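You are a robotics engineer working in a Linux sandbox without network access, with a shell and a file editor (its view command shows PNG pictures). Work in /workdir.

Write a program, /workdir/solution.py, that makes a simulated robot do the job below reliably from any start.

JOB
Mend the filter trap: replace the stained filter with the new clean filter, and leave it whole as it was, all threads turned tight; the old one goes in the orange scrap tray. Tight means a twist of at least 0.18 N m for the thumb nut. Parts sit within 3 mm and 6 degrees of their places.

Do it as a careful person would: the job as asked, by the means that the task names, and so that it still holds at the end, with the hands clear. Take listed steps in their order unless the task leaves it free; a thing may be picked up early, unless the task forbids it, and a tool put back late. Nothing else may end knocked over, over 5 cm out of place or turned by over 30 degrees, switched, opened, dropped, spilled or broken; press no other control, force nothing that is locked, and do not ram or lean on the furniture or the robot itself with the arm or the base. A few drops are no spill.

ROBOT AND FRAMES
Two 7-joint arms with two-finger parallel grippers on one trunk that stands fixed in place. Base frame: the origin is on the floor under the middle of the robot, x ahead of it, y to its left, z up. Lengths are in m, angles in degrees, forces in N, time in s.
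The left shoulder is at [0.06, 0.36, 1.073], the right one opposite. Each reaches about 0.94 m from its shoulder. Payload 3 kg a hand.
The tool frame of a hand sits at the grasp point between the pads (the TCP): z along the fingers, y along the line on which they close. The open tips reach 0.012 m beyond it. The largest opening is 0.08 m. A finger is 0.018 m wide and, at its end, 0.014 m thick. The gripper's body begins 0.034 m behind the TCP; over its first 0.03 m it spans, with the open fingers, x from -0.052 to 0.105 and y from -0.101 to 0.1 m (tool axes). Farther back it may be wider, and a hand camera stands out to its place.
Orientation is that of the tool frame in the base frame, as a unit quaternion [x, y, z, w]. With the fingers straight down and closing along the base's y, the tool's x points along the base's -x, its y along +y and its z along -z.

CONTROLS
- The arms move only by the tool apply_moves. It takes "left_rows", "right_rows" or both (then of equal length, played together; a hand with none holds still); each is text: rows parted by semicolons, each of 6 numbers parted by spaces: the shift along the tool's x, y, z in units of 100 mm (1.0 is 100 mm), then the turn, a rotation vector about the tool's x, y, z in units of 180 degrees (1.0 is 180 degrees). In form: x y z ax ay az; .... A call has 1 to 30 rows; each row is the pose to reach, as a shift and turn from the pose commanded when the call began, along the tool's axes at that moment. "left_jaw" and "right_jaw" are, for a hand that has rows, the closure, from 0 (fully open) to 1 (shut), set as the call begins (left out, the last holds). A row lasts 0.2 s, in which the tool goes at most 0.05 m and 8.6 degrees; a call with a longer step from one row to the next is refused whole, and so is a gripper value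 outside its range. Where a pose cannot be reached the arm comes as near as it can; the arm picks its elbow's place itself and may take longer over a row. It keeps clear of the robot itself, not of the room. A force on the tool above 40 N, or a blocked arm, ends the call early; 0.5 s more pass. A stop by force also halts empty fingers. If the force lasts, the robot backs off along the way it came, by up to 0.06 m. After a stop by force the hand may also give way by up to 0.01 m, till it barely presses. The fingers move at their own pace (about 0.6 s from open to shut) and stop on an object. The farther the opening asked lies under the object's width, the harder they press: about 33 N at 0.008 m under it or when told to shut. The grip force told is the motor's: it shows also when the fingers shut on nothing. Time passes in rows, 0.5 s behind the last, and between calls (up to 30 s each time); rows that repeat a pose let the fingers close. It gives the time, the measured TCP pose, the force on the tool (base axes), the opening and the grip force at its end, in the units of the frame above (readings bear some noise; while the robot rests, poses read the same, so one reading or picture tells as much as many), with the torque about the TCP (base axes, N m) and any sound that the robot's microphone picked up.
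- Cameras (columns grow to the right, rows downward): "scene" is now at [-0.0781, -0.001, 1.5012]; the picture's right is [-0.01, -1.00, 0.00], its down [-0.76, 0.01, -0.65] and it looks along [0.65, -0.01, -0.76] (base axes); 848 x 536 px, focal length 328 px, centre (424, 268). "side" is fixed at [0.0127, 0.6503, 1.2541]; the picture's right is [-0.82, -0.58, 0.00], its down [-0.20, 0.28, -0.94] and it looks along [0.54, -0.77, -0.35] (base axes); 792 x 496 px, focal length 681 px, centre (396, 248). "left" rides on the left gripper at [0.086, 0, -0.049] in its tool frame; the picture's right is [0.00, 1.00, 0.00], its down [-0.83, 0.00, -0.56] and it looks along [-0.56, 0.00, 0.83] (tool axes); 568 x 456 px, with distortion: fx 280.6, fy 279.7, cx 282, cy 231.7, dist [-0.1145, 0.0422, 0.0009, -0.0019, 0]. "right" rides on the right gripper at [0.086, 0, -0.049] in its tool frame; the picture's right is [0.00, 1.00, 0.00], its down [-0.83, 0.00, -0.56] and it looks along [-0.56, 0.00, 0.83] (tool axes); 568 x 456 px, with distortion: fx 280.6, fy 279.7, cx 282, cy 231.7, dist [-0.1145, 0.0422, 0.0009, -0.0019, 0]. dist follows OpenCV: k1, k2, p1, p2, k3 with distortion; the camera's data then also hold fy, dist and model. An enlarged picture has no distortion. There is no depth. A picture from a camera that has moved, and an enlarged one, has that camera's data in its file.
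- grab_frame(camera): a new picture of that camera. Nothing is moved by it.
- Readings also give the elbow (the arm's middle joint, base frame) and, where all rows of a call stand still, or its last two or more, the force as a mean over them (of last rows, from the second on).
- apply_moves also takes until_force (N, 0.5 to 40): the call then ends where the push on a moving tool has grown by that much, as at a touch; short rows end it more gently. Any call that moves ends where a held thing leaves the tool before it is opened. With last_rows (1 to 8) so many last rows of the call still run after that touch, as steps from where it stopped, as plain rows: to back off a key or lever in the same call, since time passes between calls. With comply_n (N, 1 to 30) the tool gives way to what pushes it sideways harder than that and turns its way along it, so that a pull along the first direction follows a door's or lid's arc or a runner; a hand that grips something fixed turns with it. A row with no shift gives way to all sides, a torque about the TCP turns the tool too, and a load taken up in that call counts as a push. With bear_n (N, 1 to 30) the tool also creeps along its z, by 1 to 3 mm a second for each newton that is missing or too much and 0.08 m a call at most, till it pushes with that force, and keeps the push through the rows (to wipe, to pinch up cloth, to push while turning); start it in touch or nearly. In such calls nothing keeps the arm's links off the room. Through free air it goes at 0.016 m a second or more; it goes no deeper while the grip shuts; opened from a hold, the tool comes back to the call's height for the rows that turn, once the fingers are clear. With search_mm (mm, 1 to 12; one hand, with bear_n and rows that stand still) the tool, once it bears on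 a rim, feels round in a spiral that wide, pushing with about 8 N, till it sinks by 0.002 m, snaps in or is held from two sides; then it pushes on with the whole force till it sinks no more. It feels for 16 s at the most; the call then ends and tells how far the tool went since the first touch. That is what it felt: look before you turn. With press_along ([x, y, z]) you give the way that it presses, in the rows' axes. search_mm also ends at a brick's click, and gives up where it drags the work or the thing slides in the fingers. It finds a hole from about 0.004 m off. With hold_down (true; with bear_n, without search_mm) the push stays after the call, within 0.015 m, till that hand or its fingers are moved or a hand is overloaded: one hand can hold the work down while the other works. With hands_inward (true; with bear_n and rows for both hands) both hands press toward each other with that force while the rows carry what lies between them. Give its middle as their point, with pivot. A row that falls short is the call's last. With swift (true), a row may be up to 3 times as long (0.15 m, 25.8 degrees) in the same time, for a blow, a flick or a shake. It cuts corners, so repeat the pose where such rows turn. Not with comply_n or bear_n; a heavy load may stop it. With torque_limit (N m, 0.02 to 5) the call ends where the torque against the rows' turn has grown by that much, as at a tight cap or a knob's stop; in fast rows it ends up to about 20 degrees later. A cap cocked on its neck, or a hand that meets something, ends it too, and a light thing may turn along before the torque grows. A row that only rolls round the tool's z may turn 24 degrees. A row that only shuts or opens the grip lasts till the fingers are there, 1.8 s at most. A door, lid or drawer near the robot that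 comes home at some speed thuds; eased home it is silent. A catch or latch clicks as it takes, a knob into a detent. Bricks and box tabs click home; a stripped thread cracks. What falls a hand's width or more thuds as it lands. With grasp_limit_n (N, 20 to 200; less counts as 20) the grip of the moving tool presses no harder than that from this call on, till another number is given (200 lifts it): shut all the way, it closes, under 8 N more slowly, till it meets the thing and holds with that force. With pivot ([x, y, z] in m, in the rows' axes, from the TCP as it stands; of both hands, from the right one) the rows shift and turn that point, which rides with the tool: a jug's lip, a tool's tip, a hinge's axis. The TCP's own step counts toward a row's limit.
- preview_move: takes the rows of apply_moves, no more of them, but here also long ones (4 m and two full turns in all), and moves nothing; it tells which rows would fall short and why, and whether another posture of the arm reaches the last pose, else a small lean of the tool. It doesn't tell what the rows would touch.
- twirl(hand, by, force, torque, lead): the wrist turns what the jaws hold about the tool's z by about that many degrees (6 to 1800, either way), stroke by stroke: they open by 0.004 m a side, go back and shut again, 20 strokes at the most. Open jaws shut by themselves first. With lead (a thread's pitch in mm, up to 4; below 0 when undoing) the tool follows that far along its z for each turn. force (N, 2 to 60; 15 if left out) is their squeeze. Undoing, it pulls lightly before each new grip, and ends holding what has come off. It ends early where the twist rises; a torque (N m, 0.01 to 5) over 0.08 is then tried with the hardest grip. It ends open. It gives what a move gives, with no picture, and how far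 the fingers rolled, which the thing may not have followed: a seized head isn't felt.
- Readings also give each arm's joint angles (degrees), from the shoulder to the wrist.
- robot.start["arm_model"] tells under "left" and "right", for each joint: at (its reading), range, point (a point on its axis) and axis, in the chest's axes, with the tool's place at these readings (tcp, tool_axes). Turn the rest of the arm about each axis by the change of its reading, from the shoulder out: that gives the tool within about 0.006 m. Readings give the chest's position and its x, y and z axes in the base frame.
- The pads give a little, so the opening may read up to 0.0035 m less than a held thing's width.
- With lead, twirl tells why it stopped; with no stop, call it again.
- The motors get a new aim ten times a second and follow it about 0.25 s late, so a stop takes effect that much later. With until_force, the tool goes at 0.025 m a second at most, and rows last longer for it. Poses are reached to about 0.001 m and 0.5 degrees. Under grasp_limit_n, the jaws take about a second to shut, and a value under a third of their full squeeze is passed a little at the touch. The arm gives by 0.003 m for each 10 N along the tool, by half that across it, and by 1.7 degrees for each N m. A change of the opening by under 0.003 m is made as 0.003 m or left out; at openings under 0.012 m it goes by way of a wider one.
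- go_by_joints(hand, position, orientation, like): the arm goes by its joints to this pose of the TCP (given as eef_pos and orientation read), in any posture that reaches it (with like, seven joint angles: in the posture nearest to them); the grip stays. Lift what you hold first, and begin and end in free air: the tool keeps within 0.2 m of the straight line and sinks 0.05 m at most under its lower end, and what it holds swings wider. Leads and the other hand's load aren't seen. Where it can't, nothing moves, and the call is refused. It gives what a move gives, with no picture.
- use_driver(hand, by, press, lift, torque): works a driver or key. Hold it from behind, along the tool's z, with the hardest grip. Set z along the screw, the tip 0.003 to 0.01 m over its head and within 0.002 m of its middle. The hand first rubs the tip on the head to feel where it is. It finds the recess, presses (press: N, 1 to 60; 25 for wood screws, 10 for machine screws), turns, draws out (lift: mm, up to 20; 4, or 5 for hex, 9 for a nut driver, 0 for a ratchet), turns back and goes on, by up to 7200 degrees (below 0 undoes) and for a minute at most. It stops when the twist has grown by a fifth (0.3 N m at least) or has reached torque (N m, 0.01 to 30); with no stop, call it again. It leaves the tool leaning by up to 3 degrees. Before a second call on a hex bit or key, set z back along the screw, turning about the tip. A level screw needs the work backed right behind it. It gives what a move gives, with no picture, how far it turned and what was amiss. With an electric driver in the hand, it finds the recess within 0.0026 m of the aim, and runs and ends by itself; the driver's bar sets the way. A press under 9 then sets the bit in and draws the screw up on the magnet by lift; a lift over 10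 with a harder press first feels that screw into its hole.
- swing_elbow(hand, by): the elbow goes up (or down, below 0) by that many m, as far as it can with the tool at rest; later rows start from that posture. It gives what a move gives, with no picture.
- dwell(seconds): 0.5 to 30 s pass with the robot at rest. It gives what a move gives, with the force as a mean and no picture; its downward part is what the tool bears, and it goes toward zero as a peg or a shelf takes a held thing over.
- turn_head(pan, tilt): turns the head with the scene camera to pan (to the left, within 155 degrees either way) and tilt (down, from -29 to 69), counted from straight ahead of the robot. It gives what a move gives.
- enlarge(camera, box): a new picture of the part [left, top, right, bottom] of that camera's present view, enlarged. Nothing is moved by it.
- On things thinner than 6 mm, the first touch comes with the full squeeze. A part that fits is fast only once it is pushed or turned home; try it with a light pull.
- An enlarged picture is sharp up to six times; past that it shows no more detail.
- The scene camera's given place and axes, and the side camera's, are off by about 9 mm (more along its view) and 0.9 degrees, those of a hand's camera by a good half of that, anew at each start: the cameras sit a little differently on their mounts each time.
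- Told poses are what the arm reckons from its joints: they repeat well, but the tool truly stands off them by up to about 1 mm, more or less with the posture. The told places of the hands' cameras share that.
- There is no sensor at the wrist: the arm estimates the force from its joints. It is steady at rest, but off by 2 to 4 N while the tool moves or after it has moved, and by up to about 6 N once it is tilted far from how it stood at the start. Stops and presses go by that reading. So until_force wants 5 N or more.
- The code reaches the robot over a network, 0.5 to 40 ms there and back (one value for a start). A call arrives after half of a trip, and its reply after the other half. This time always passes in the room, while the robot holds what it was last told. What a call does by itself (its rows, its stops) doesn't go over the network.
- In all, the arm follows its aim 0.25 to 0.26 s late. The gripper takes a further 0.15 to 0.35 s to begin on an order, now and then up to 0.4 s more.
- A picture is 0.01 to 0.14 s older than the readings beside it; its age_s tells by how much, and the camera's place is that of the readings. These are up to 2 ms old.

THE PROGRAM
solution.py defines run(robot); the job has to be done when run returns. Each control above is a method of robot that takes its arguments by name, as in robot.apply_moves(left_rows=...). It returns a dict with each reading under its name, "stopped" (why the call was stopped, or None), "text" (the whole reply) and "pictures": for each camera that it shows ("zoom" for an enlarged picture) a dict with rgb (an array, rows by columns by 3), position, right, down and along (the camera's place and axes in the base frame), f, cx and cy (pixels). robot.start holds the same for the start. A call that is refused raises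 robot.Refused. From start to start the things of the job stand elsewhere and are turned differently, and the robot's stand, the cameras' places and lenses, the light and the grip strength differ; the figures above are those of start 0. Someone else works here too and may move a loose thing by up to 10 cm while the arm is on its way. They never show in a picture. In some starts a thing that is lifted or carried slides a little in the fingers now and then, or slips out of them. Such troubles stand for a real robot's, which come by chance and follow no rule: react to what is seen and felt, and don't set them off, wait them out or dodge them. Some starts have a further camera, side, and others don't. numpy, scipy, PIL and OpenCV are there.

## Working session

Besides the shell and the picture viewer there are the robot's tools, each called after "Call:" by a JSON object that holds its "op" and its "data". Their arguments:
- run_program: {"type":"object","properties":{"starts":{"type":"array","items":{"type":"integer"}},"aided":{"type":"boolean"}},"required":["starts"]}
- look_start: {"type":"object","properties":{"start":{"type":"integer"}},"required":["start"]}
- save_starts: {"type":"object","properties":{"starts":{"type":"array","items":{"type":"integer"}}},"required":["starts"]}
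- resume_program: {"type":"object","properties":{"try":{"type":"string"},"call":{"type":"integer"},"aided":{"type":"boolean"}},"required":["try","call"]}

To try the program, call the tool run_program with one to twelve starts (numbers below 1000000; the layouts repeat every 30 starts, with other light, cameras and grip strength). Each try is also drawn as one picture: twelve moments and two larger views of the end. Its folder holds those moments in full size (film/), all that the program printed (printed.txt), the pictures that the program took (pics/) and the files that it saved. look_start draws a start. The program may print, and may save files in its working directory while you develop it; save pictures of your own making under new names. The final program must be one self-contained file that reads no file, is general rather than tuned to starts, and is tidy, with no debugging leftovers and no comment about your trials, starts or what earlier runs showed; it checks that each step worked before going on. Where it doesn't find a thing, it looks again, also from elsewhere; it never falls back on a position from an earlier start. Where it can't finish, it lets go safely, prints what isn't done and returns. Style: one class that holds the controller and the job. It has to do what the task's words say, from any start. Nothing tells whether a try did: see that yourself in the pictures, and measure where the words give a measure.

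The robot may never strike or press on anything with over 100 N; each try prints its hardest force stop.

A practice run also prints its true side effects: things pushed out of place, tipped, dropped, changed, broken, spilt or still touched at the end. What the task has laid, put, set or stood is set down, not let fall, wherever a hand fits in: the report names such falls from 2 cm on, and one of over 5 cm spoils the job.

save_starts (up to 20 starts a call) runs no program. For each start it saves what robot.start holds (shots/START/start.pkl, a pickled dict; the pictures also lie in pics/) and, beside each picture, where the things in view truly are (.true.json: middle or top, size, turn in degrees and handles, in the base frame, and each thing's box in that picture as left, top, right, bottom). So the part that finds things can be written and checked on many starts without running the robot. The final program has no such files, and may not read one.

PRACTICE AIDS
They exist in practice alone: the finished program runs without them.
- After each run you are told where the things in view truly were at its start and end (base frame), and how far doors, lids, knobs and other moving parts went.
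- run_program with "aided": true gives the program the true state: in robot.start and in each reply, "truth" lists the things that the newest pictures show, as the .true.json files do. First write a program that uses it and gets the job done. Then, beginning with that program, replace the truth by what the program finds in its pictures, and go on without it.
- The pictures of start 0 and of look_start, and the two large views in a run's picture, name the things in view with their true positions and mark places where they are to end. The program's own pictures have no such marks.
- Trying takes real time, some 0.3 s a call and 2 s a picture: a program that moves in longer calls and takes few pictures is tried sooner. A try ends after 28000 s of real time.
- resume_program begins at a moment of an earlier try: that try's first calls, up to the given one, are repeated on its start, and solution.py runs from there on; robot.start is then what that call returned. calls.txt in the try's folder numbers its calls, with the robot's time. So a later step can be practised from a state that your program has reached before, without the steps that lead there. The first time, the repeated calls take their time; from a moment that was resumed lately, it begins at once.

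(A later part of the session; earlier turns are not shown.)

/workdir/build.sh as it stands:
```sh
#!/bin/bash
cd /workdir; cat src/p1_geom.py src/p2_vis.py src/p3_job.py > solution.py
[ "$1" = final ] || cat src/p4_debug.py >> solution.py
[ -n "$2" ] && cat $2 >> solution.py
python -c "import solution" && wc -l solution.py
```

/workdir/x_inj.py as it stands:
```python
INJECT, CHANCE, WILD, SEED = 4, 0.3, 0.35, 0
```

```bash
cd /workdir && sed -n 451,900p src/p3_job.py
```

```text
                self.hunt(name)

    # ------------------------------------------------------------ picking up

    def grasps(self, name, onward):
        """Ways to take a part: (tool pose, cost). The grip leans for a far goal, or to right a tumbled part."""
        model, pose = SHAPES[name], self.where[name]
        point = (carry(pose, [0, 0, model['grip']]) if slant(pose) < 25
                 else carry(raised(pose, 0.006), [0, 0, model['waist']]))
        axis = pose[:3, 2] if slant(pose) > 4 else np.array([0, 0, 1])
        floor = max(self.bench, bottom(model, pose))
        wanted = 0 if name in NUTS else max(0, np.degrees((onward - EASY_REACH + 0.008) / 0.207))
        yaws = np.degrees(np.arctan2(axis[1], axis[0])) + np.arange(0, 360, 10)
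        options = []
        for yaw in yaws if model['round'] else heading(pose) + np.array([90, 270]):
            tool = shift(*point) @ turn(z=yaw) @ DOWN
            _, y, z = axis @ tool[:3, :3]
            tip = np.clip(np.degrees(np.arctan(-y / z)), -25, 25) if abs(z) > 0.7 else 0
            tool = tool @ turn(x=tip)
            x, y, z = axis @ tool[:3, :3]
            tumble, askew = np.degrees([np.arctan2(x, -z), np.arcsin(abs(y))])
            leans = {*LEANS, *np.clip(np.round(np.array(LEANS) - tumble), LEANS[0], LEANS[-1])}
            for angle in sorted(leans) if askew < 15 or not model['round'] else ():
                grasp, held = tool @ turn(y=angle), wrap(tumble + angle)
                tips = carry(grasp, level(oblong(0.009, model['width'] / 2 + 0.01), 0.012))[:, 2].min()
                options.append((raised(grasp, max(0, floor + 0.002 - tips)),
                                0.15 * min(abs(held), 30) + 0.06 * max(0, LEANS[0] - held, held - LEANS[-1])
                                + 0.3 * askew + 0.1 * abs(tip) + 0.5 * np.clip(wanted + held, 0, wanted)))
        return options

    def pick(self, name, goal):
        """Take a part up with the hand that best serves its way to a goal. A failed grasp is not tried again."""
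        failed = []

        def choose(like=None):
            onward = self.distance(self.hand, goal) if self.serves(goal) else 0
            choice = self.easiest([(pose, cost + sum(max(0, 8 - turned(pose, other) / 5) for other in failed)
                                    + (0 if like is None else turned(pose, like) / 60))
                                   for pose, cost in self.grasps(name, onward)], name)
            if choice is None:
                raise RuntimeError('the %s is out of reach' % name)
            return choice

        for _ in range(8):
            source = self.where[name]
            able = [h for h in HANDS if self.distance(h, source) < EASY_REACH]
            self.use(min(able, key=lambda h: max(self.distance(h, source), self.distance(h, goal)))
                     if able else min(HANDS, key=lambda h: self.distance(h, source)))
            grasp = choose()
            self.hover(name, grasp)
            if (self.locate(name) and apart(self.where[name], source) < 0.01
                    and slant(inv(source) @ self.where[name]) < 8):
                grasp = choose(grasp)
                if self.take(name, grasp):
                    return
                failed.append(grasp)
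        raise RuntimeError('the %s could not be picked up' % name)

    def take(self, name, grasp):
        """Go round a part, grip it and lift it. Tells whether it came along."""
        self.hover(name, grasp)
        if self.feel(grasp, 9) < 0.003 and self.shut(name):
            self.load, self.grip = name, inv(self.tool()) @ self.where.pop(name)
            self.snags = []
            if self.draw_out() and (self.check_grip() or abs(self.opening - SHAPES[name]['width']) < 0.006):
                return True
            self.feel(grasp)
            self.where[name] = self.tool() @ self.grip
        self.let_go(name)
        return False

    def draw_out(self):
        """Lift the load gently off what it sits on. Tells whether it came free."""
        lift = SHAPES[self.load]['entry'] + 0.008
        return self.feel(self.drawn_in(raised(self.aim[self.hand], lift)), 15) < 0.004

    def let_go(self, name):
        self.open(self.gape(name))
        self.move(self.drawn_in(self.aim[self.hand] @ shift(z=-0.055)), step=0.015)

    def well_held(self):
        return abs(lean(self.grip)) < (6 if self.load in NUTS else 25)

    def serves(self, goal):
        """Whether the working hand should go to a goal, rather than hand its load over."""
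        return self.distance(self.hand, goal) < max(EASY_REACH, min(self.distance(h, goal) for h in HANDS) + 0.001)

    # ------------------------------------------------------------ putting down

    def holds_for(self, target, yaws, cost=0.0):
        """Ways to hold the load on a target: (tool pose, cost). It is upright, as far as lean and reach allow."""
        stance, limited = np.eye(4), np.clip(lean(self.grip), LEANS[0], LEANS[-1] + 6)
        if limited != lean(self.grip):
            attitude = DOWN @ turn(y=limited) @ self.grip
            stance = grounded(SHAPES[self.load], turn(z=-heading(attitude)) @ attitude)
        angle = np.radians(self.bearing(target))
        outward = np.array([np.sin(angle), -np.cos(angle), 0])
        tips = (0,) if self.distance(self.hand, target) < EASY_REACH - 0.03 else (0, 1, 2, 3.5)
        return [(shift(*target[:3, 3]) @ turn(*tip * outward) @ shift(*-target[:3, 3]) @ target @ turn(z=yaw)
                 @ stance @ inv(self.grip), cost + 0.25 * tip ** 2) for yaw in yaws for tip in tips]

    def bring_over(self, options, height):
        """Hold the load a height over its place. Gives the tool's goal, or None if the load has shifted."""
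        goal, grip = self.easiest(options, self.load), self.grip
        if goal is None:
            raise InterruptedError('the %s cannot be held at its place' % self.load)
        self.convey(self.drawn_in(raised(goal, height + 0.01)))
        self.check_grip()
        change = grip @ inv(self.grip)
        if norm(change[:3, 3]) > 0.008 or slant(change) > 5:
            return None
        self.move(raised(goal @ change, height), step=0.01)
        return goal @ change

    def release(self):
        """Let go of the load where it stands, and see how it lies."""
        name = self.load
        self.where[name] = self.tool() @ self.grip
        self.let_go(name)
        self.locate(name)

    def free_places(self, hands):
        """Places on the bare bench for the load, within easy reach of some hands: (pose, cost)."""
        model = SHAPES[self.load]
        places = GRID[::4, ::4].reshape(-1, 2)
        places = places[(lookup(self.bare, places) > 0.025) & (norm(places - self.trap[:2, 3], axis=1) < 0.55)]
        others = np.array([(*carry(pose, [x, y, 0])[:2], radius) for name, pose in self.where.items()
                           for x, y, radius in SHAPES[name].get('room', [(0, 0, 0.07)])] + [s[:3] for s in self.snags])
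        cost = norm(places - self.trap[:2, 3], axis=1)
        for hand in hands:
            reach = norm(places - self.shoulder[hand][:2], axis=1)
            across = SIDE[hand] * (self.shoulder[hand][1] - places[:, 1])
            cost += 30 * np.maximum(reach - 0.76, 0) + 10 * np.maximum(0.36 - reach, 0) + np.maximum(across - 0.4, 0)
        found = []
        for yaw in (range(0, 180, 30) if self.load == 'lid' else (0,)):
            gap = np.inf
            for x, y, radius in model['room']:
                at = places + carry(turn(z=yaw), [x, y, 0])[:2]
                beside = (norm(at[:, None] - others[:, :2], axis=2) - others[:, 2]).min(1)
                gap = np.minimum(gap, np.minimum(lookup(self.bare, at), beside + 0.01) - radius)
            total = cost + 0.3 * np.square(np.maximum(1 - gap / 0.022, 0))
            found += [(shift(*places[i], self.bench) @ turn(z=yaw), total[i]) for i in np.argsort(total)[:20]]
        return sorted(found, key=lambda place: place[1])[:20]

    def looks_bare(self, target):
        """Whether the hand's camera sees bare bench at a target."""
        model = SHAPES[self.load]
        view = self.look(target[:3, 3], model['size'])
        points = carry(target, np.concatenate([level(ring(r * share, 12, x), 0) for x, _, r in model['room']
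                                               for share in (0.3, 0.6, 0.9)]))
        points = points[shown(view, points)]
        return len(points) < 5 or sample(colour_mask(view, 'green'), pixels(view, points)[None]).mean() > 0.7

    def put_on_bench(self, hands=()):
        """Set the load down on a free place. Tells whether it is seen to stand there."""
        name = self.load
        for attempt in range(7):
            yaws = range(0, 360, 30 if SHAPES[name]['round'] else 180)
            options = [option for place, cost in self.free_places({self.hand, *hands})
                       for option in self.holds_for(place, yaws, 3 * cost)]
            goal = self.bring_over(options, LOW)
            if goal is None:
                continue
            place = shift(*(goal @ self.grip)[:2, 3], self.bench) @ turn(z=heading(goal @ self.grip))
            if attempt > 3 or self.looks_bare(place):
                if 0 < self.feel(raised(goal, -0.007)) < (0.012 if self.well_held() else 0.022):
                    self.release()
                    return slant(self.where[name]) < 8
                self.draw_out()
            self.snags.append((*place[:2, 3], 0.03, self.bench + 0.03))
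        raise RuntimeError('there is no free place for the %s' % name)

    def put_in_tray(self):
        """Set the load down in the tray, once that is seen under it. Tells whether it went in."""
        for _ in range(4):
            tray, floor = self.where['tray'], self.bench + SHAPES['tray']['floor']
            options = [option for x in np.linspace(-0.021, 0.021, 5) for y in np.linspace(-0.018, 0.018, 5)
                       for option in self.holds_for(shift(*carry(tray, [x, y, 0])[:2], floor),
                                                    range(0, 360, 15), 20 * np.hypot(x, y))]
            goal = self.bring_over(options, LOW)
            if not (self.inspect('tray') and self.well_held()):
                break
            if goal is not None and apart(tray, self.where['tray']) < 0.004:
                if self.feel(raised(goal, -0.007)) > 0.016:
                    break
                self.release()
                return True
        return False

    def put_in_trap(self):
        """Lower the load into its seat, feeling round where it catches. Tells whether it went home."""
        name = self.load
        for _ in range(4):
            if not self.well_held():
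                break
            seat = self.seat(name)
            options = (self.holds_for(seat, range(0, 360, 10)) if SHAPES[name]['round']
                       else self.holds_for(seat, [0]) + self.holds_for(seat, [180], 2))
            goal = self.bring_over(options, SHAPES[name]['entry'] + 0.005)
            if goal is None:
                continue
            self.feel(raised(goal, -0.004))
            if self.tool()[2, 3] > goal[2, 3] + 0.0025:
                self.play([self.aim[self.hand]], bear_n=8, search_mm=2.5)
                self.feel(raised(self.aim[self.hand], goal[2, 3] - 0.004 - self.aim[self.hand][2, 3]))
            if self.tool()[2, 3] < goal[2, 3] + 0.0025:
                self.release()
                return True
            self.draw_out()
        return False

    def in_tray(self, name):
        x, y, z = carry(inv(self.where['tray']) @ self.where[name], SHAPES[name]['middle'])
        return abs(x) < 0.04 and abs(y) < 0.036 and z < 0.03

    def sits(self, name):
        seat, pose = self.seat(name), self.where[name]
        return apart(pose, seat) < 0.0025 and abs(pose[2, 3] - seat[2, 3]) < 0.0025 and slant(pose) < 5

    # ------------------------------------------------------------ the nuts

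    def on_stud(self, name):
        seat, pose = self.seat(name), self.where[name]
        return name in NUTS and apart(pose, seat) < 0.004 and pose[2, 3] > seat[2, 3] - 0.006 and slant(pose) < 12

    def over_stud(self, name, yaw_from_middle):
        """The tool pose that grips a nut on its stud, leaning no more than the reach demands."""
        at = shift(*carry(self.where.get(name, self.seat(name)), [0, 0, SHAPES[name]['grip']]))
        angle = np.radians(self.bearing(at))
        sway = norm(carry(inv(self.grip), [0, 0, -0.207])[:2]) if self.load else 0
        for tip in np.arange(0, 6, 0.5):
            pose = (at @ turn(tip * np.sin(angle), -tip * np.cos(angle))
                    @ turn(z=self.wrist_middle(at) + yaw_from_middle) @ DOWN)
            if self.stretch(pose) + sway < ARM_STRETCH:
                return pose
        raise InterruptedError('the stud of the %s is out of reach' % name)

    def go_round_nut(self, name, yaw_from_middle):
        """Bring the open fingers round a nut that is on its stud. Tells whether it is there."""
        self.use(min(HANDS, key=lambda h: self.distance(h, self.seat(name))))
        self.travel(self.over_stud(name, yaw_from_middle) @ shift(z=-0.05), self.gape(name))
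        if not (self.locate(name) and self.on_stud(name)):
            return False
        self.where[name] = raised(self.seat(name), max(0, (self.where[name] - self.seat(name))[2, 3]))
        if self.feel(self.over_stud(name, yaw_from_middle), 9) > 0.003:
            raise InterruptedError('the fingers do not get round the %s' % name)
        return True

    def comes_up(self):
        """Pull lightly on the gripped nut. Tells whether it follows the hand."""
        start, low = self.aim[self.hand], self.tool()[2, 3]
        self.play([start @ shift(z=-0.0045)] * 2)
        free = self.tool()[2, 3] - low > 0.003
        if not free:
            self.play([start])
        return free

    def unscrew_nut(self, name):
        """Turn a nut off its stud and lift it; the open fingers are round it."""
        for _ in range(16):
            self.roll(-STROKE, -PITCH * STROKE / 360, 0, grasp_limit_n=200)
            if not self.holds():
                raise InterruptedError('the %s is not between the fingers' % name)
            start = self.aim[self.hand]
            if self.comes_up():
                seated = self.where.pop(name)
                self.load, self.grip = name, DOWN @ shift(z=-SHAPES[name]['grip'])
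                if self.draw_out():
                    self.check_grip()
                    return
                self.feel(start)
                self.where[name] = seated
            self.open(self.gape(name))
            self.roll_back(-STROKE / 2)
        raise InterruptedError('the %s does not come off' % name)

    def start_nut(self):
        """Set the held nut on its stud and turn it till the thread holds. Tells whether it does."""
        name = self.load
        for _ in range(4):
            if not self.well_held():
                break
            upright = self.over_stud(name, STROKE / 2) @ DOWN @ shift(z=-SHAPES[name]['grip'])
            upright = upright @ turn(z=heading(DOWN @ self.grip))
            goal = self.bring_over([(upright @ inv(self.grip), 0)], SHAPES[name]['entry'] + 0.005)
            if goal is None:
                continue
            self.feel(raised(goal, 0.001))
            start = self.aim[self.hand] @ self.grip
            self.play([start @ shift(z=-0.0005 - PITCH * a / 360) @ turn(z=-a) @ inv(self.grip)
                       for a in np.linspace(0, 240, 31)[1:]])
            if not self.comes_up():
                self.where[name] = raised(self.seat(name), (self.tool() @ self.grip - self.seat(name))[2, 3])
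                self.open(self.gape(name))
                return True
            self.draw_out()
        return False

    def tighten_nut(self, name):
        """Run a started nut down and tighten it; the open fingers are round it. Tells whether it is tight."""
        tight, lowest = False, self.seat(name)[2, 3]
        for _ in range(20):
            self.roll_back(STROKE / 2)
            self.move(self.over_stud(name, STROKE / 2))
            if not self.shut(name):
                break
            sink = min(PITCH * STROKE / 360, max(0, self.where[name][2, 3] - lowest))
            stopped = self.roll(STROKE, sink, torque_limit=TWIST)
            self.where[name] = raised(self.where[name], -sink)
            self.open(self.gape(name))
            tight = (stopped or not sink) and self.twist_holds()
            if tight:
                break
        self.let_go(name)
        self.locate(name)
        return tight and self.sits(name)

    def twist_holds(self):
        """Try the nut with the hardest grip. Tells whether it stands the twist."""
        reply = self.call('twirl', hand=self.hand, by=90, force=30, torque=TWIST, lead=1000 * PITCH)
        self.aim[self.hand] = self.tool()
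        return 'torque asked for' in reply['text']

    # ------------------------------------------------------------ the steps

    def set_aside(self, name):
        if not self.on_stud(name):
            self.pick(name, self.where[name])
        elif self.go_round_nut(name, -STROKE / 2):
            self.unscrew_nut(name)
        return self.load and self.put_on_bench()

    def fetch(self, name, goal):
        """Get a part well into the hand that serves a goal, by way of the bench if need be."""
        for _ in range(5):
            self.pick(name, goal)
            if self.serves(goal) and self.well_held():
                return
            self.put_on_bench({self.hand, min(HANDS, key=lambda h: self.distance(h, goal))})
        raise RuntimeError('the %s cannot be held as it has to be' % name)

    def scrap(self, name):
        if not self.in_tray(name):
            self.fetch(name, self.where['tray'])
            if not self.put_in_tray():
                self.put_on_bench()
        self.locate('tray')
        return self.in_tray(name)

    def fit(self, name):
        self.fetch(name, self.seat(name))
        if self.put_in_trap():
            return self.sits(name)
        self.put_on_bench()
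        return False

    def screw_on(self, name):
        if not self.on_stud(name):
            self.fetch(name, self.seat(name))
            if not self.start_nut():
                self.put_on_bench()
                return False
        elif not self.go_round_nut(name, STROKE / 2):
            return False
        if self.tighten_nut(name):
            return True
        self.set_aside(name)
        return False

    def recover(self):
        """After a mishap: set down what is still held, and find what has fallen."""
        name, self.load = self.load, None
        if name and self.shut(name):
            self.load = name
            if self.draw_out():
                self.put_on_bench()
                return
        if name:
            self.where[name] = self.tool() @ self.grip
        self.open(max(self.opening, self.gape(name or NUTS[0])))
        self.rise(self.bench + CRUISE)
        if name:
            self.hunt(name)

    def carry_out(self, step, name):
        """Do a step till it is seen to have worked."""
        troubled = False
        for _ in range(8):
            try:
                if troubled:
                    self.recover()
                troubled = False
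                if step(name):
                    return
            except InterruptedError as trouble:
                print('Trouble: %s.' % trouble)
                troubled = True
        raise RuntimeError('it did not work after several tries')

    def empty_hand(self):
        """Set down what is still held: on a free place, else on whatever lies under it."""
        if self.load and self.holds():
            try:
                self.put_on_bench()
            except (InterruptedError, RuntimeError):
                if self.load and self.holds():
                    self.feel(raised(self.aim[self.hand], self.bench - self.tool()[2, 3]))
        if self.traps:
            self.open(max(self.opening, self.gape(self.load or NUTS[0])))

    def withdraw(self):
        for action in (self.empty_hand, self.rest_both):
            try:
                action()
            except (InterruptedError, self.robot.Refused) as trouble:
                print('While withdrawing: %s.' % trouble)

    def mend(self):
        steps = [(self.set_aside, name, 'take off the ') for name in NUTS + ('lid', 'collar')]
        steps += [(self.scrap, 'stained filter', 'scrap the ')]
        steps += [(self.fit, name, 'put in the ') for name in ('clean filter', 'collar', 'lid')]
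        steps += [(self.screw_on, name, 'tighten the ') for name in NUTS]
        try:
            self.survey()
            while steps:
                self.carry_out(*steps[0][:2])
                steps.pop(0)
            print('The trap is mended.')
        except (InterruptedError, RuntimeError, self.robot.Refused) as reason:
            print('Stopped: %s.' % reason)
            print('Not done: %s.' % '; '.join(words + name for _, name, words in steps))
        self.withdraw()


def run(robot):
    TrapMender(robot).mend()
```

```bash
cd /workdir && cat src/p4_debug.py; cat lg.sh looks.sh; ls; ls runs 2>/dev/null | tail -5; nproc; df -h /workdir | tail -1
```

```text
# ================================================================ development only
import os, pickle, time, traceback, sys
np.set_printoptions(precision=1, suppress=True, linewidth=200)
TRUE = {'first nut': 'thumb nut', 'second nut': 'thumb nut', 'lid': 'trap lid', 'collar': 'red collar',
        'clean filter': 'clean filter', 'stained filter': 'stained filter', 'tray': 'scrap tray'}
INJECT, CHANCE, WILD, SEED = 0, 0.3, 0.0, 0
def log(*a):
    with open('log.txt', 'a') as f: f.write(' '.join(str(x) for x in a) + '\n')
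_search = search
_state = dict(n=0, fits=[], view=None, me=None)
def search(view, model, *a, **k):
    f = _search(view, model, *a, **k); _state['fits'].append((view, model, f)); return f
def _flush():
    v = _state['view']
    if v is None: return
    im = np.clip(v['rgb'], 0, 255).astype(np.uint8)[..., ::-1].copy()
    fits = sorted([x for x in _state['fits'] if x[0] is v], key=lambda x: -x[2]['score'])[:3]
    for _, m, f in fits:
        w = outline(v, m, f['pose'])[1]
        for u in w: im[int(round(u[1])), int(round(u[0]))] = (0, 255, 0) if f['score'] > FOUND else (0, 0, 255)
        if len(w): cv2.putText(im, '%.2f' % f['score'], tuple(int(x) for x in np.clip(w.min(0), 30, 500)), 0, .5, (0, 255, 255), 1)
    cv2.putText(im, _state['tag'], (5, im.shape[0] - 6), 0, .5, (0, 255, 255), 1)
    os.makedirs('dbg', exist_ok=True)
    cv2.imwrite('dbg%03d.jpg' % _state['n'], im, [1, 88])
    _state['fits'] = []; _state['view'] = None
class Debug(TrapMender):
    truth = None; ncall = 0
    def call(self, control, **k):
        o = super().call(control, **k); self.ncall += 1
        if o.get('truth'): self.truth = o['truth']
        if control in ('apply_moves', 'twirl', 'dwell'):
            h = self.hand
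            opts = {a: (round(b, 2) if isinstance(b, float) else b) for a, b in k.items() if 'rows' not in a}
            n = k.get(h + '_rows', '').count(';') + 1
            extra = [l for l in o['text'].split('\n') if not l.startswith(('left', 'right', 'chest', 'head', 't:', 'truth', 'stops so'))]
            log('   #%d t%.1f' % (self.ncall, o['t']), sys._getframe(2).f_code.co_name, h[0], n, opts, np.array(o[h + '_eef_pos']) * 1000, 'yaw%.0f' % self.yaw(self.tool()), 'F', o[h + '_ft_force'], 'Tz', o[h + '_wrist_torque'][2], 'op', o[h + '_opening'], o[h + '_finger_force'], (o['stopped'] or '')[:150], str(extra)[:400] if extra and not o['stopped'] or control == 'twirl' or 'search_mm' in k else '')
        for l in o.get('text', '').split('\n'):
            if any(w in l for w in ('crack', 'thud', 'click', 'sound', 'heard')): log('  SOUND', l[:200])
        if control == 'enlarge': self.pic = o['pictures']['zoom']
        return o
    def look(self, *a, **k):
        _flush()
        v = super().look(*a, **k); _state['n'] += 1; _state['view'] = v
        _state['tag'] = '%d %s %s' % (_state['n'], sys._getframe(1).f_code.co_name, self.load or '')
        ok, jpg = cv2.imencode('.png', self.pic['rgb'])
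        if os.environ.get('KEEP', '1') == '1':
            pickle.dump(dict(png=jpg, pic={k: x for k, x in self.pic.items() if k != 'rgb'}, pose=v['pose'], fingers=v['screens'] and (self.tool(), self.opening), load=self.load, truth=self.truth, tag=_state['tag'], grip=self.grip, where=dict(self.where), trap=self.traps.get(self.hand)), open('view%03d.pkl' % _state['n'], 'wb'))
        log('  look', _state['tag'])
        return v
    def err(self, name, pose):
        if pose is None: return None
        c = carry(pose, SHAPES[name]['middle']); s = 'at %s slant %.1f yaw %.1f' % (c * 1000, slant(pose), heading(pose))
        T = [t for t in self.truth or [] if t['name'] == TRUE[name] and 'centre' in t]
        if T:
            t = min(T, key=lambda t: norm(c - t['centre'])); s += ' ERR %s tilt %s yaw %s' % ((c - t['centre']) * 1000, t['tilt'], t['yaw'])
        return s
    def examine(self, name, *a, **k):
        t0 = time.time(); f = super().examine(name, *a, **k)
        log('  SEE', sys._getframe(1).f_code.co_name, name, self.err(name, f['pose']), 'score %.2f' % f['score'], '%.1fs' % (time.time() - t0)); return f
    def candidates(self, view, name):
        t0 = time.time(); ps = super().candidates(view, name)
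        log('  CANDIDATES', name, [self.err(name, p) for p in ps], '%.1fs' % (time.time() - t0)); return ps
    def check_grip(self, *a, **k):
        r = super().check_grip(*a, **k); g = self.grip @ shift(z=SHAPES[self.load]['grip'])
        log('  GRIP', self.load, r, g[:3, 3] * 1000, 'lean %.1f side %.1f' % (lean(self.grip), np.degrees(g[1, 2]))); return r
    def take(self, name, grasp):
        log('  TAKE', name, 'yaw %.0f lean %.0f held %.0f effort %.2f' % (self.yaw(grasp), lean(inv(grasp)), lean(inv(grasp) @ self.where[name]), self.effort(grasp, self.gape(name), self.obstacles(name))))
        return super().take(name, grasp)
    drops = 0
    def glide(self, poses, opening=None):
        if INJECT and self.load and sys._getframe(1).f_code.co_name == 'convey' and len(poses) > 4:
            if not hasattr(self, 'rng'): self.rng = np.random.default_rng(int(1e6 * self.trap[0, 3]) + SEED)
            if self.drops < INJECT and self.rng.random() < CHANCE:
                self.drops += 1; k = int(self.rng.integers(1, len(poses) - 1)); super().glide(poses[:k])
                if self.rng.random() < WILD:
                    self.move(self.drawn_in(raised(self.aim[self.hand], 0.035)))
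                    self.move(self.drawn_in(self.aim[self.hand] @ turn(y=self.rng.uniform(20, 50)))); poses = poses[:k] + [self.aim[self.hand]] * 3
                log('INJECT', self.load, 'at', (self.tool() @ self.grip - self.trap)[:3, 3] * 1000); print('(injected drop of the %s)' % self.load)
                self.play(poses[k:k + 5], self.opening + 0.008); self.play([self.aim[self.hand]] * 3)
        super().glide(poses, opening)
    def measure_trap(self, *a):
        super().measure_trap(*a); log('TRAP', self.hand, self.trap[:3, 3] * 1000, 'yaw %.2f slant %.2f' % (heading(self.trap), slant(self.trap)), 'fix', unscrew(self.correction[self.hand]) * 1000)
    def carry_out(self, step, name):
        log('STEP', step.__name__, name, 'call', self.ncall, 't', self.reading['t']); 
        pickle.dump({k: v for k, v in self.__dict__.items() if k not in ('robot', 'reading', 'pic', 'truth')}, open('state%04d.pkl' % self.ncall, 'wb'))
        super().carry_out(step, name)
    def recover(self):
        log('RECOVER', self.load, 'call', self.ncall); super().recover()
    def hunt(self, name):
        log('HUNT', name); super().hunt(name)
def run(robot):
    t0 = time.time(); me = Debug(robot)
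    try: me.mend()
    except Exception: traceback.print_exc(file=sys.stdout)
    _flush()
    print('sim %.0f s, real %.0f s, calls %d' % (me.reading['t'], time.time() - t0, me.ncall))
#!/bin/bash
# lg.sh run_start from to  -> compact log lines
sed -n "$2,$3p" /workdir/runs/$1/log.txt | sed -E "s/\['stops so far[^]]*\]//; s/'(left|right)_jaw'/j/; s/'grasp_limit_n'/g/; s/'until_force'/uf/; s/stopped in row ([0-9]+) \((left|right) hand\): (.{32}).*/STOP\1 \3/; s/  +/ /g" | cut -c1-${4:-190}
#!/bin/bash
# looks.sh run_start pattern_from -> look numbers with their SEE/CAND lines after last match
f=runs/$1/log.txt; n=$(grep -n "${2:-INJECT}" $f | tail -1 | cut -d: -f1)
tail -n +$n $f | awk '/^  look/{k=$2} /SEE|CANDID/{print k": "$0}' | sed -E 's/  +/ /g' | head -${3:-8} | cut -c1-${4:-260}
build.sh
devlib.py
ed.py
exp.py
lg.sh
looks.sh
m.py
mk.py
mont.py
pics
runs
shots
solution.py
src
src_bak1
src_bak2
start0
summ.py
v
x_inj.py
x_torque.py
017_start67
017_start68
017_start69
017_start70
017_start71
2
/dev/vda        252G  4.2G   77G   6% /
```

```bash
cd /workdir && echo "INJECT, CHANCE, WILD, SEED = 3, 0.25, 0.1, 1" > x_inj.py && ./build.sh dev x_inj.py
```

```text
1546 solution.py
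```

Call:
{"op": "run_program", "data": {"starts": [72,73,74,75,76,77,78,79,80,82,83,86], "aided": true}}

```text
start 72: the program ran to its end; ended at 682 s after 396 calls; force stops 0; side effects: none; picture: runs/018_start72/film.png
truly, at the start (base frame, m): clean filter middle [0.453, 0.034, 0.769], turned 7.0 degrees; red collar middle [0.57, 0.05, 0.803], turned -90.0 degrees; trap lid middle [0.57, 0.05, 0.825], turned -90.0 degrees; thumb nut middle [0.57, 0.1, 0.826], turned -90.0 degrees; thumb nut middle [0.57, 0.0, 0.826], turned -90.0 degrees; orange scrap tray top [0.587, -0.075, 0.767], turned -136.0 degrees; scrap tray middle [0.587, -0.076, 0.777], turned -136.0 degrees; bench scale tare button middle [0.674, 0.265, 0.779], slid to -0.0 (shut 0.0, open 0.002); sponge middle [0.83, -0.14, 0.776]; batch card middle [0.71, 0.12, 0.761], turned -86.0 degrees; bench scale middle [0.76, 0.32, 0.769], turned -90.0 degrees
truly, at the end (base frame, m): clean filter middle [0.57, 0.05, 0.799], turned -4.0 degrees; red collar middle [0.57, 0.05, 0.803], turned -101.0 degrees; trap lid middle [0.571, 0.049, 0.825], turned -90.0 degrees; thumb nut middle [0.57, 0.1, 0.826], turned 133.0 degrees; thumb nut middle [0.57, 0.0, 0.826], turned -108.0 degrees; stained filter middle [0.588, -0.073, 0.777], turned -29.0 degrees; orange scrap tray top [0.587, -0.075, 0.767], turned -136.0 degrees
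truly, parts that move: bench scale tare button slides from 0 (shut) to 2 (open) mm: -0 at the start, -0 to -0 on the way, -0 at the end; cleaning spray trigger turns from 0 (shut) to 20 (open) degrees: -0 at the start, -0 to -0 on the way, -0 at the end
The trap is mended.
sim 682 s, real 605 s, calls 396

start 73: the program ran to its end; ended at 692 s after 389 calls; force stops 0; side effects: none; picture: runs/018_start73/film.png
truly, at the start (base frame, m): clean filter middle [0.685, -0.112, 0.769], turned 104.0 degrees; red collar middle [0.77, 0.0, 0.803], turned -90.0 degrees; trap lid middle [0.77, 0.0, 0.825], turned -90.0 degrees; thumb nut middle [0.77, 0.05, 0.826], turned -90.0 degrees; thumb nut middle [0.77, -0.05, 0.826], turned -90.0 degrees; orange scrap tray top [0.845, -0.112, 0.767], turned -95.0 degrees; scrap tray middle [0.846, -0.112, 0.777], turned -95.0 degrees
truly, at the end (base frame, m): clean filter middle [0.769, -0.001, 0.799], turned 122.0 degrees; red collar middle [0.769, 0.0, 0.803], turned -90.0 degrees; trap lid middle [0.77, 0.0, 0.825], turned -90.0 degrees; thumb nut middle [0.77, 0.05, 0.826], turned 139.0 degrees; thumb nut middle [0.77, -0.05, 0.826], turned -149.0 degrees; stained filter middle [0.864, -0.113, 0.775], turned -107.0 degrees; orange scrap tray top [0.845, -0.112, 0.767], turned -95.0 degrees
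truly, parts that move: bench scale tare button slides from 0 (shut) to 2 (open) mm: -0 at the start, -0 to -0 on the way, -0 at the end; cleaning spray trigger turns from 0 (shut) to 20 (open) degrees: -0 at the start, -0 to -0 on the way, -0 at the end
(injected drop of the stained filter)
Trouble: the stained filter has left the fingers.
The trap is mended.
sim 692 s, real 607 s, calls 389

start 74: the program ran to its end; ended at 779 s after 466 calls; force stops 0; side effects: none; picture: runs/018_start74/film.png
truly, at the start (base frame, m): clean filter middle [0.512, 0.041, 0.769], turned 53.0 degrees; red collar middle [0.62, 0.05, 0.803], turned -90.0 degrees; trap lid middle [0.62, 0.05, 0.825], turned -90.0 degrees; thumb nut middle [0.62, 0.1, 0.826], turned -90.0 degrees; thumb nut middle [0.62, 0.0, 0.826], turned -90.0 degrees; orange scrap tray top [0.589, -0.139, 0.764], turned 49.0 degrees; scrap tray middle [0.589, -0.139, 0.774], turned 49.0 degrees; sponge middle [0.88, -0.14, 0.776]; bench scale tare button middle [0.724, 0.265, 0.779], slid to -0.0 (shut 0.0, open 0.002); cleaning spray trigger middle [1.04, -0.179, 0.94], turned to -0.0 degrees (shut 0.0, open 20.0)
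truly, at the end (base frame, m): clean filter middle [0.62, 0.05, 0.799], turned 63.0 degrees; red collar middle [0.62, 0.05, 0.803], turned 135.0 degrees; trap lid middle [0.62, 0.05, 0.825], turned -90.0 degrees; thumb nut middle [0.62, 0.1, 0.826], turned 151.0 degrees; thumb nut middle [0.62, 0.0, 0.826], turned 145.0 degrees; stained filter middle [0.587, -0.14, 0.773], turned -150.0 degrees; orange scrap tray top [0.589, -0.139, 0.764], turned 49.0 degrees
truly, parts that move: bench scale tare button slides from 0 (shut) to 2 (open) mm: -0 at the start, -0 to -0 on the way, -0 at the end; cleaning spray trigger turns from 0 (shut) to 20 (open) degrees: -0 at the start, -0 to -0 on the way, -0 at the end
(injected drop of the first nut)
Trouble: the first nut has left the fingers.
Trouble: the lid has left the fingers.
(injected drop of the lid)
Trouble: the lid has left the fingers.
(injected drop of the collar)
Trouble: the collar has left the fingers.
The trap is mended.
sim 779 s, real 688 s, calls 466

start 75: the program ran to its end; ended at 743 s after 432 calls; force stops 0; side effects: none; picture: runs/018_start75/film.png
truly, at the start (base frame, m): clean filter middle [0.551, 0.167, 0.769], turned -154.0 degrees; red collar middle [0.67, 0.15, 0.803], turned -90.0 degrees; trap lid middle [0.67, 0.15, 0.825], turned -90.0 degrees; thumb nut middle [0.67, 0.2, 0.826], turned -90.0 degrees; thumb nut middle [0.67, 0.1, 0.826], turned -90.0 degrees; orange scrap tray top [0.61, -0.034, 0.764], turned 155.0 degrees; scrap tray middle [0.61, -0.034, 0.774], turned 155.0 degrees; bench scale tare button middle [0.774, 0.365, 0.779], slid to -0.0 (shut 0.0, open 0.002); bench scale middle [0.86, 0.42, 0.769], turned -90.0 degrees; batch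 card middle [0.81, 0.22, 0.761], turned -86.0 degrees; vaporiser core middle [0.808, 0.613, 0.772], turned -86.0 degrees; rubber stamp middle [0.93, 0.22, 0.799], turned -90.0 degrees; vaporiser core middle [0.825, 0.659, 0.772], turned 78.0 degrees
truly, at the end (base frame, m): clean filter middle [0.67, 0.15, 0.799], turned -174.0 degrees; red collar middle [0.67, 0.15, 0.803], turned -80.0 degrees; trap lid middle [0.671, 0.151, 0.825], turned -90.0 degrees; thumb nut middle [0.67, 0.2, 0.826], turned -100.0 degrees; thumb nut middle [0.67, 0.1, 0.826], turned -52.0 degrees; stained filter middle [0.611, -0.036, 0.773], turned -135.0 degrees; orange scrap tray top [0.61, -0.038, 0.764], turned 156.0 degrees
truly, parts that move: bench scale tare button slides from 0 (shut) to 2 (open) mm: -0 at the start, -0 to -0 on the way, -0 at the end; cleaning spray trigger turns from 0 (shut) to 20 (open) degrees: -0 at the start, -0 to -0 on the way, -0 at the end
(injected drop of the first nut)
Trouble: the first nut has left the fingers.
(injected drop of the first nut)
Trouble: the first nut has left the fingers.
The trap is mended.
sim 743 s, real 688 s, calls 432

start 76: the program ran to its end; ended at 743 s after 446 calls; force stops 0; side effects: none; picture: runs/018_start76/film.png
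truly, at the start (base frame, m): clean filter middle [0.549, -0.044, 0.769], turned -14.0 degrees; red collar middle [0.67, 0.1, 0.803], turned -90.0 degrees; trap lid middle [0.67, 0.1, 0.825], turned -90.0 degrees; thumb nut middle [0.67, 0.15, 0.826], turned -90.0 degrees; thumb nut middle [0.67, 0.05, 0.826], turned -90.0 degrees; orange scrap tray top [0.706, -0.106, 0.764], turned -70.0 degrees; scrap tray middle [0.706, -0.106, 0.774], turned -70.0 degrees; bench scale tare button middle [0.774, 0.315, 0.779], slid to -0.0 (shut 0.0, open 0.002); batch card middle [0.81, 0.17, 0.761], turned -86.0 degrees; bench scale middle [0.86, 0.37, 0.769], turned -90.0 degrees; rubber stamp middle [0.93, 0.17, 0.799], turned -90.0 degrees
truly, at the end (base frame, m): clean filter middle [0.67, 0.099, 0.799], turned 144.0 degrees; red collar middle [0.67, 0.099, 0.803], turned -174.0 degrees; trap lid middle [0.67, 0.1, 0.825], turned -90.0 degrees; thumb nut middle [0.67, 0.15, 0.826], turned -115.0 degrees; thumb nut middle [0.67, 0.05, 0.826], turned 127.0 degrees; stained filter middle [0.706, -0.106, 0.773], turned -150.0 degrees; orange scrap tray top [0.706, -0.106, 0.764], turned -70.0 degrees
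truly, parts that move: bench scale tare button slides from 0 (shut) to 2 (open) mm: -0 at the start, -0 to -0 on the way, -0 at the end; cleaning spray trigger turns from 0 (shut) to 20 (open) degrees: -0 at the start, -0 to -0 on the way, -0 at the end
(injected drop of the collar)
Trouble: the collar has left the fingers.
(injected drop of the clean filter)
Trouble: the clean filter has left the fingers.
(injected drop of the second nut)
Trouble: the second nut has left the fingers.
The trap is mended.
sim 743 s, real 647 s, calls 446

start 77: the program ran to its end; ended at 920 s after 551 calls; force stops 0; side effects: none; picture: runs/018_start77/film.png
truly, at the start (base frame, m): clean filter middle [0.552, 0.081, 0.769], turned 147.0 degrees; red collar middle [0.67, 0.15, 0.803], turned -90.0 degrees; trap lid middle [0.67, 0.15, 0.825], turned -90.0 degrees; thumb nut middle [0.67, 0.2, 0.826], turned -90.0 degrees; thumb nut middle [0.67, 0.1, 0.826], turned -90.0 degrees; orange scrap tray top [0.69, 0.004, 0.764], turned -29.0 degrees; bench scale tare button middle [0.774, 0.365, 0.779], slid to -0.0 (shut 0.0, open 0.002); scrap tray middle [0.69, 0.004, 0.774], turned -29.0 degrees; batch card middle [0.81, 0.22, 0.761], turned -86.0 degrees; bench scale middle [0.86, 0.42, 0.769], turned -90.0 degrees; rubber stamp middle [0.93, 0.22, 0.799], turned -90.0 degrees
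truly, at the end (base frame, m): clean filter middle [0.67, 0.15, 0.799], turned -141.0 degrees; red collar middle [0.67, 0.15, 0.803], turned -105.0 degrees; trap lid middle [0.671, 0.149, 0.825], turned -90.0 degrees; thumb nut middle [0.67, 0.2, 0.826], turned -118.0 degrees; thumb nut middle [0.67, 0.1, 0.826], turned 62.0 degrees; stained filter middle [0.688, -0.006, 0.773], turned 6.0 degrees; orange scrap tray top [0.692, 0.004, 0.764], turned -28.0 degrees
truly, parts that move: bench scale tare button slides from 0 (shut) to 2 (open) mm: -0 at the start, -0 to -0 on the way, -0 at the end; cleaning spray trigger turns from 0 (shut) to 20 (open) degrees: -0 at the start, -0 to -0 on the way, -0 at the end
(injected drop of the collar)
Trouble: the collar has left the fingers.
(injected drop of the first nut)
Trouble: the first nut has left the fingers.
(injected drop of the first nut)
Trouble: the first nut has left the fingers.
The trap is mended.
sim 920 s, real 816 s, calls 551

start 78: the program ran to its end; ended at 700 s after 423 calls; force stops 0; side effects: none; picture: runs/018_start78/film.png
truly, at the start (base frame, m): clean filter middle [0.7, -0.088, 0.769], turned 23.0 degrees; red collar middle [0.72, 0.15, 0.803], turned -90.0 degrees; trap lid middle [0.72, 0.15, 0.825], turned -90.0 degrees; thumb nut middle [0.72, 0.2, 0.826], turned -90.0 degrees; thumb nut middle [0.72, 0.1, 0.826], turned -90.0 degrees; orange scrap tray top [0.607, 0.21, 0.767], turned -143.0 degrees; scrap tray middle [0.607, 0.21, 0.777], turned -143.0 degrees
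truly, at the end (base frame, m): clean filter middle [0.72, 0.149, 0.799], turned 41.0 degrees; red collar middle [0.72, 0.149, 0.803], turned -70.0 degrees; trap lid middle [0.72, 0.15, 0.825], turned -90.0 degrees; thumb nut middle [0.72, 0.2, 0.826], turned -109.0 degrees; thumb nut middle [0.72, 0.1, 0.826], turned -120.0 degrees; stained filter middle [0.605, 0.205, 0.776], turned -30.0 degrees; orange scrap tray top [0.607, 0.21, 0.767], turned -143.0 degrees
truly, parts that move: bench scale tare button slides from 0 (shut) to 2 (open) mm: -0 at the start, -0 to -0 on the way, -0 at the end; cleaning spray trigger turns from 0 (shut) to 20 (open) degrees: -0 at the start, -0 to -0 on the way, -0 at the end
The trap is mended.
sim 700 s, real 620 s, calls 423

start 79: the program ran to its end; ended at 671 s after 438 calls; force stops 0; side effects: none; picture: runs/018_start79/film.png
truly, at the start (base frame, m): clean filter middle [0.546, 0.026, 0.769], turned 24.0 degrees; red collar middle [0.67, 0.15, 0.803], turned -90.0 degrees; trap lid middle [0.67, 0.15, 0.825], turned -90.0 degrees; thumb nut middle [0.67, 0.2, 0.826], turned -90.0 degrees; thumb nut middle [0.67, 0.1, 0.826], turned -90.0 degrees; orange scrap tray top [0.684, -0.029, 0.764], turned -154.0 degrees; scrap tray middle [0.684, -0.029, 0.774], turned -154.0 degrees; sponge middle [0.93, -0.04, 0.776]
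truly, at the end (base frame, m): clean filter middle [0.67, 0.15, 0.799], turned -179.0 degrees; red collar middle [0.67, 0.149, 0.803], turned -80.0 degrees; trap lid middle [0.67, 0.149, 0.825], turned -90.0 degrees; thumb nut middle [0.56, 0.119, 0.768], turned -157.0 degrees; thumb nut middle [0.573, 0.198, 0.772], turned 69.0 degrees; stained filter middle [0.682, -0.028, 0.773], turned -150.0 degrees; orange scrap tray top [0.684, -0.029, 0.764], turned -154.0 degrees
truly, parts that move: bench scale tare button slides from 0 (shut) to 2 (open) mm: -0 at the start, -0 to -0 on the way, -0 at the end; cleaning spray trigger turns from 0 (shut) to 20 (open) degrees: -0 at the start, -0 to -0 on the way, -0 at the end
(injected drop of the clean filter)
Trouble: the clean filter has left the fingers.
(injected drop of the clean filter)
Trouble: the clean filter has left the fingers.
(injected drop of the first nut)
Trouble: the first nut has left the fingers.
Stopped: the first nut cannot be held as it has to be.
Not done: tighten the first nut; tighten the second nut.
sim 672 s, real 578 s, calls 438

start 80: the program ran to its end; ended at 781 s after 463 calls; force stops 0; side effects: none; picture: runs/018_start80/film.png
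truly, at the start (base frame, m): clean filter middle [0.556, 0.155, 0.769], turned 145.0 degrees; red collar middle [0.67, 0.1, 0.803], turned -90.0 degrees; trap lid middle [0.67, 0.1, 0.825], turned -90.0 degrees; thumb nut middle [0.67, 0.15, 0.826], turned -90.0 degrees; thumb nut middle [0.67, 0.05, 0.826], turned -90.0 degrees; orange scrap tray top [0.641, -0.058, 0.764], turned 138.0 degrees; bench scale tare button middle [0.774, 0.315, 0.779], slid to -0.0 (shut 0.0, open 0.002); scrap tray middle [0.641, -0.058, 0.774], turned 138.0 degrees
truly, at the end (base frame, m): clean filter middle [0.671, 0.1, 0.799], turned 126.0 degrees; red collar middle [0.671, 0.1, 0.803], turned -80.0 degrees; trap lid middle [0.67, 0.1, 0.825], turned -90.0 degrees; thumb nut middle [0.67, 0.15, 0.826], turned -36.0 degrees; thumb nut middle [0.67, 0.05, 0.826], turned 154.0 degrees; stained filter middle [0.637, -0.057, 0.773], turned -30.0 degrees; orange scrap tray top [0.641, -0.058, 0.764], turned 138.0 degrees
truly, parts that move: bench scale tare button slides from 0 (shut) to 2 (open) mm: -0 at the start, -0 to -0 on the way, -0 at the end; cleaning spray trigger turns from 0 (shut) to 20 (open) degrees: -0 at the start, -0 to -0 on the way, -0 at the end
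(injected drop of the second nut)
Trouble: the second nut has left the fingers.
(injected drop of the second nut)
Trouble: the second nut has left the fingers.
(injected drop of the second nut)
Trouble: the second nut has left the fingers.
The trap is mended.
sim 781 s, real 698 s, calls 463

start 82: the program ran to its end; ended at 803 s after 485 calls; force stops 0; side effects: none; picture: runs/018_start82/film.png
truly, at the start (base frame, m): clean filter middle [0.54, 0.071, 0.769], turned 131.0 degrees; red collar middle [0.67, 0.1, 0.803], turned -90.0 degrees; trap lid middle [0.67, 0.1, 0.825], turned -90.0 degrees; thumb nut middle [0.67, 0.15, 0.826], turned -90.0 degrees; thumb nut middle [0.67, 0.05, 0.826], turned -90.0 degrees; orange scrap tray top [0.595, -0.068, 0.764], turned -18.0 degrees; scrap tray middle [0.595, -0.068, 0.774], turned -18.0 degrees; bench scale tare button middle [0.774, 0.315, 0.779], slid to -0.0 (shut 0.0, open 0.002); batch card middle [0.81, 0.17, 0.761], turned -86.0 degrees
truly, at the end (base frame, m): clean filter middle [0.67, 0.1, 0.799], turned 156.0 degrees; red collar middle [0.67, 0.1, 0.803], turned -84.0 degrees; trap lid middle [0.671, 0.1, 0.825], turned -90.0 degrees; thumb nut middle [0.67, 0.15, 0.826], turned -121.0 degrees; thumb nut middle [0.67, 0.05, 0.826], turned 150.0 degrees; stained filter middle [0.596, -0.068, 0.773], turned -30.0 degrees; orange scrap tray top [0.595, -0.068, 0.764], turned -18.0 degrees
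truly, parts that move: bench scale tare button slides from 0 (shut) to 2 (open) mm: -0 at the start, -0 to -0 on the way, -0 at the end; cleaning spray trigger turns from 0 (shut) to 20 (open) degrees: -0 at the start, -0 to -0 on the way, -0 at the end
(injected drop of the second nut)
Trouble: the second nut has left the fingers.
Trouble: the second nut has left the fingers.
(injected drop of the clean filter)
Trouble: the clean filter has left the fingers.
(injected drop of the second nut)
Trouble: the second nut has left the fingers.
The trap is mended.
sim 803 s, real 723 s, calls 485

start 83: the program ran to its end; ended at 796 s after 489 calls; force stops 0; side effects: none; picture: runs/018_start83/film.png
truly, at the start (base frame, m): clean filter middle [0.65, -0.153, 0.769], turned -143.0 degrees; red collar middle [0.77, 0.05, 0.803], turned -90.0 degrees; trap lid middle [0.77, 0.05, 0.825], turned -90.0 degrees; thumb nut middle [0.77, 0.1, 0.826], turned -90.0 degrees; thumb nut middle [0.77, 0.0, 0.826], turned -90.0 degrees; orange scrap tray top [0.811, -0.152, 0.764], turned 178.0 degrees; scrap tray middle [0.811, -0.152, 0.774], turned 178.0 degrees
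truly, at the end (base frame, m): clean filter middle [0.771, 0.049, 0.799], turned -10.0 degrees; red collar middle [0.771, 0.049, 0.803], turned -91.0 degrees; trap lid middle [0.77, 0.049, 0.825], turned -90.0 degrees; thumb nut middle [0.77, 0.1, 0.826], turned -103.0 degrees; thumb nut middle [0.77, 0.0, 0.826], turned -118.0 degrees; stained filter middle [0.812, -0.151, 0.773], turned -30.0 degrees; orange scrap tray top [0.811, -0.152, 0.764], turned 178.0 degrees
truly, parts that move: bench scale tare button slides from 0 (shut) to 2 (open) mm: -0 at the start, -0 to -0 on the way, -0 at the end; cleaning spray trigger turns from 0 (shut) to 20 (open) degrees: -0 at the start, -0 to -0 on the way, -0 at the end
Trouble: the lid has left the fingers.
(injected drop of the clean filter)
Trouble: the clean filter has left the fingers.
(injected drop of the lid)
Trouble: the lid has left the fingers.
(injected drop of the lid)
Trouble: the lid has left the fingers.
The trap is mended.
sim 796 s, real 740 s, calls 489

start 86: the program ran to its end; ended at 772 s after 454 calls; force stops 0; side effects: none; picture: runs/018_start86/film.png
truly, at the start (base frame, m): clean filter middle [0.557, -0.221, 0.769], turned -8.0 degrees; red collar middle [0.67, 0.0, 0.803], turned -90.0 degrees; trap lid middle [0.67, 0.0, 0.825], turned -90.0 degrees; thumb nut middle [0.67, 0.05, 0.826], turned -90.0 degrees; thumb nut middle [0.67, -0.05, 0.826], turned -90.0 degrees; orange scrap tray top [0.681, -0.199, 0.764], turned 180.0 degrees; bench scale tare button middle [0.774, 0.215, 0.779], slid to -0.0 (shut 0.0, open 0.002); scrap tray middle [0.681, -0.199, 0.774], turned 180.0 degrees; batch card middle [0.81, 0.07, 0.761], turned -86.0 degrees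; bench scale middle [0.86, 0.27, 0.769], turned -90.0 degrees
truly, at the end (base frame, m): clean filter middle [0.67, 0.0, 0.799], turned 11.0 degrees; red collar middle [0.67, 0.0, 0.803], turned -110.0 degrees; trap lid middle [0.671, 0.0, 0.825], turned -90.0 degrees; thumb nut middle [0.67, 0.05, 0.826], turned 140.0 degrees; thumb nut middle [0.67, -0.05, 0.826], turned -124.0 degrees; stained filter middle [0.682, -0.199, 0.773], turned -75.0 degrees; orange scrap tray top [0.681, -0.199, 0.764], turned 180.0 degrees
truly, parts that move: bench scale tare button slides from 0 (shut) to 2 (open) mm: -0 at the start, -0 to -0 on the way, -0 at the end; cleaning spray trigger turns from 0 (shut) to 20 (open) degrees: -0 at the start, -0 to -0 on the way, -0 at the end
Trouble: the lid has left the fingers.
Trouble: the lid has left the fingers.
The trap is mended.
sim 772 s, real 710 s, calls 454
```

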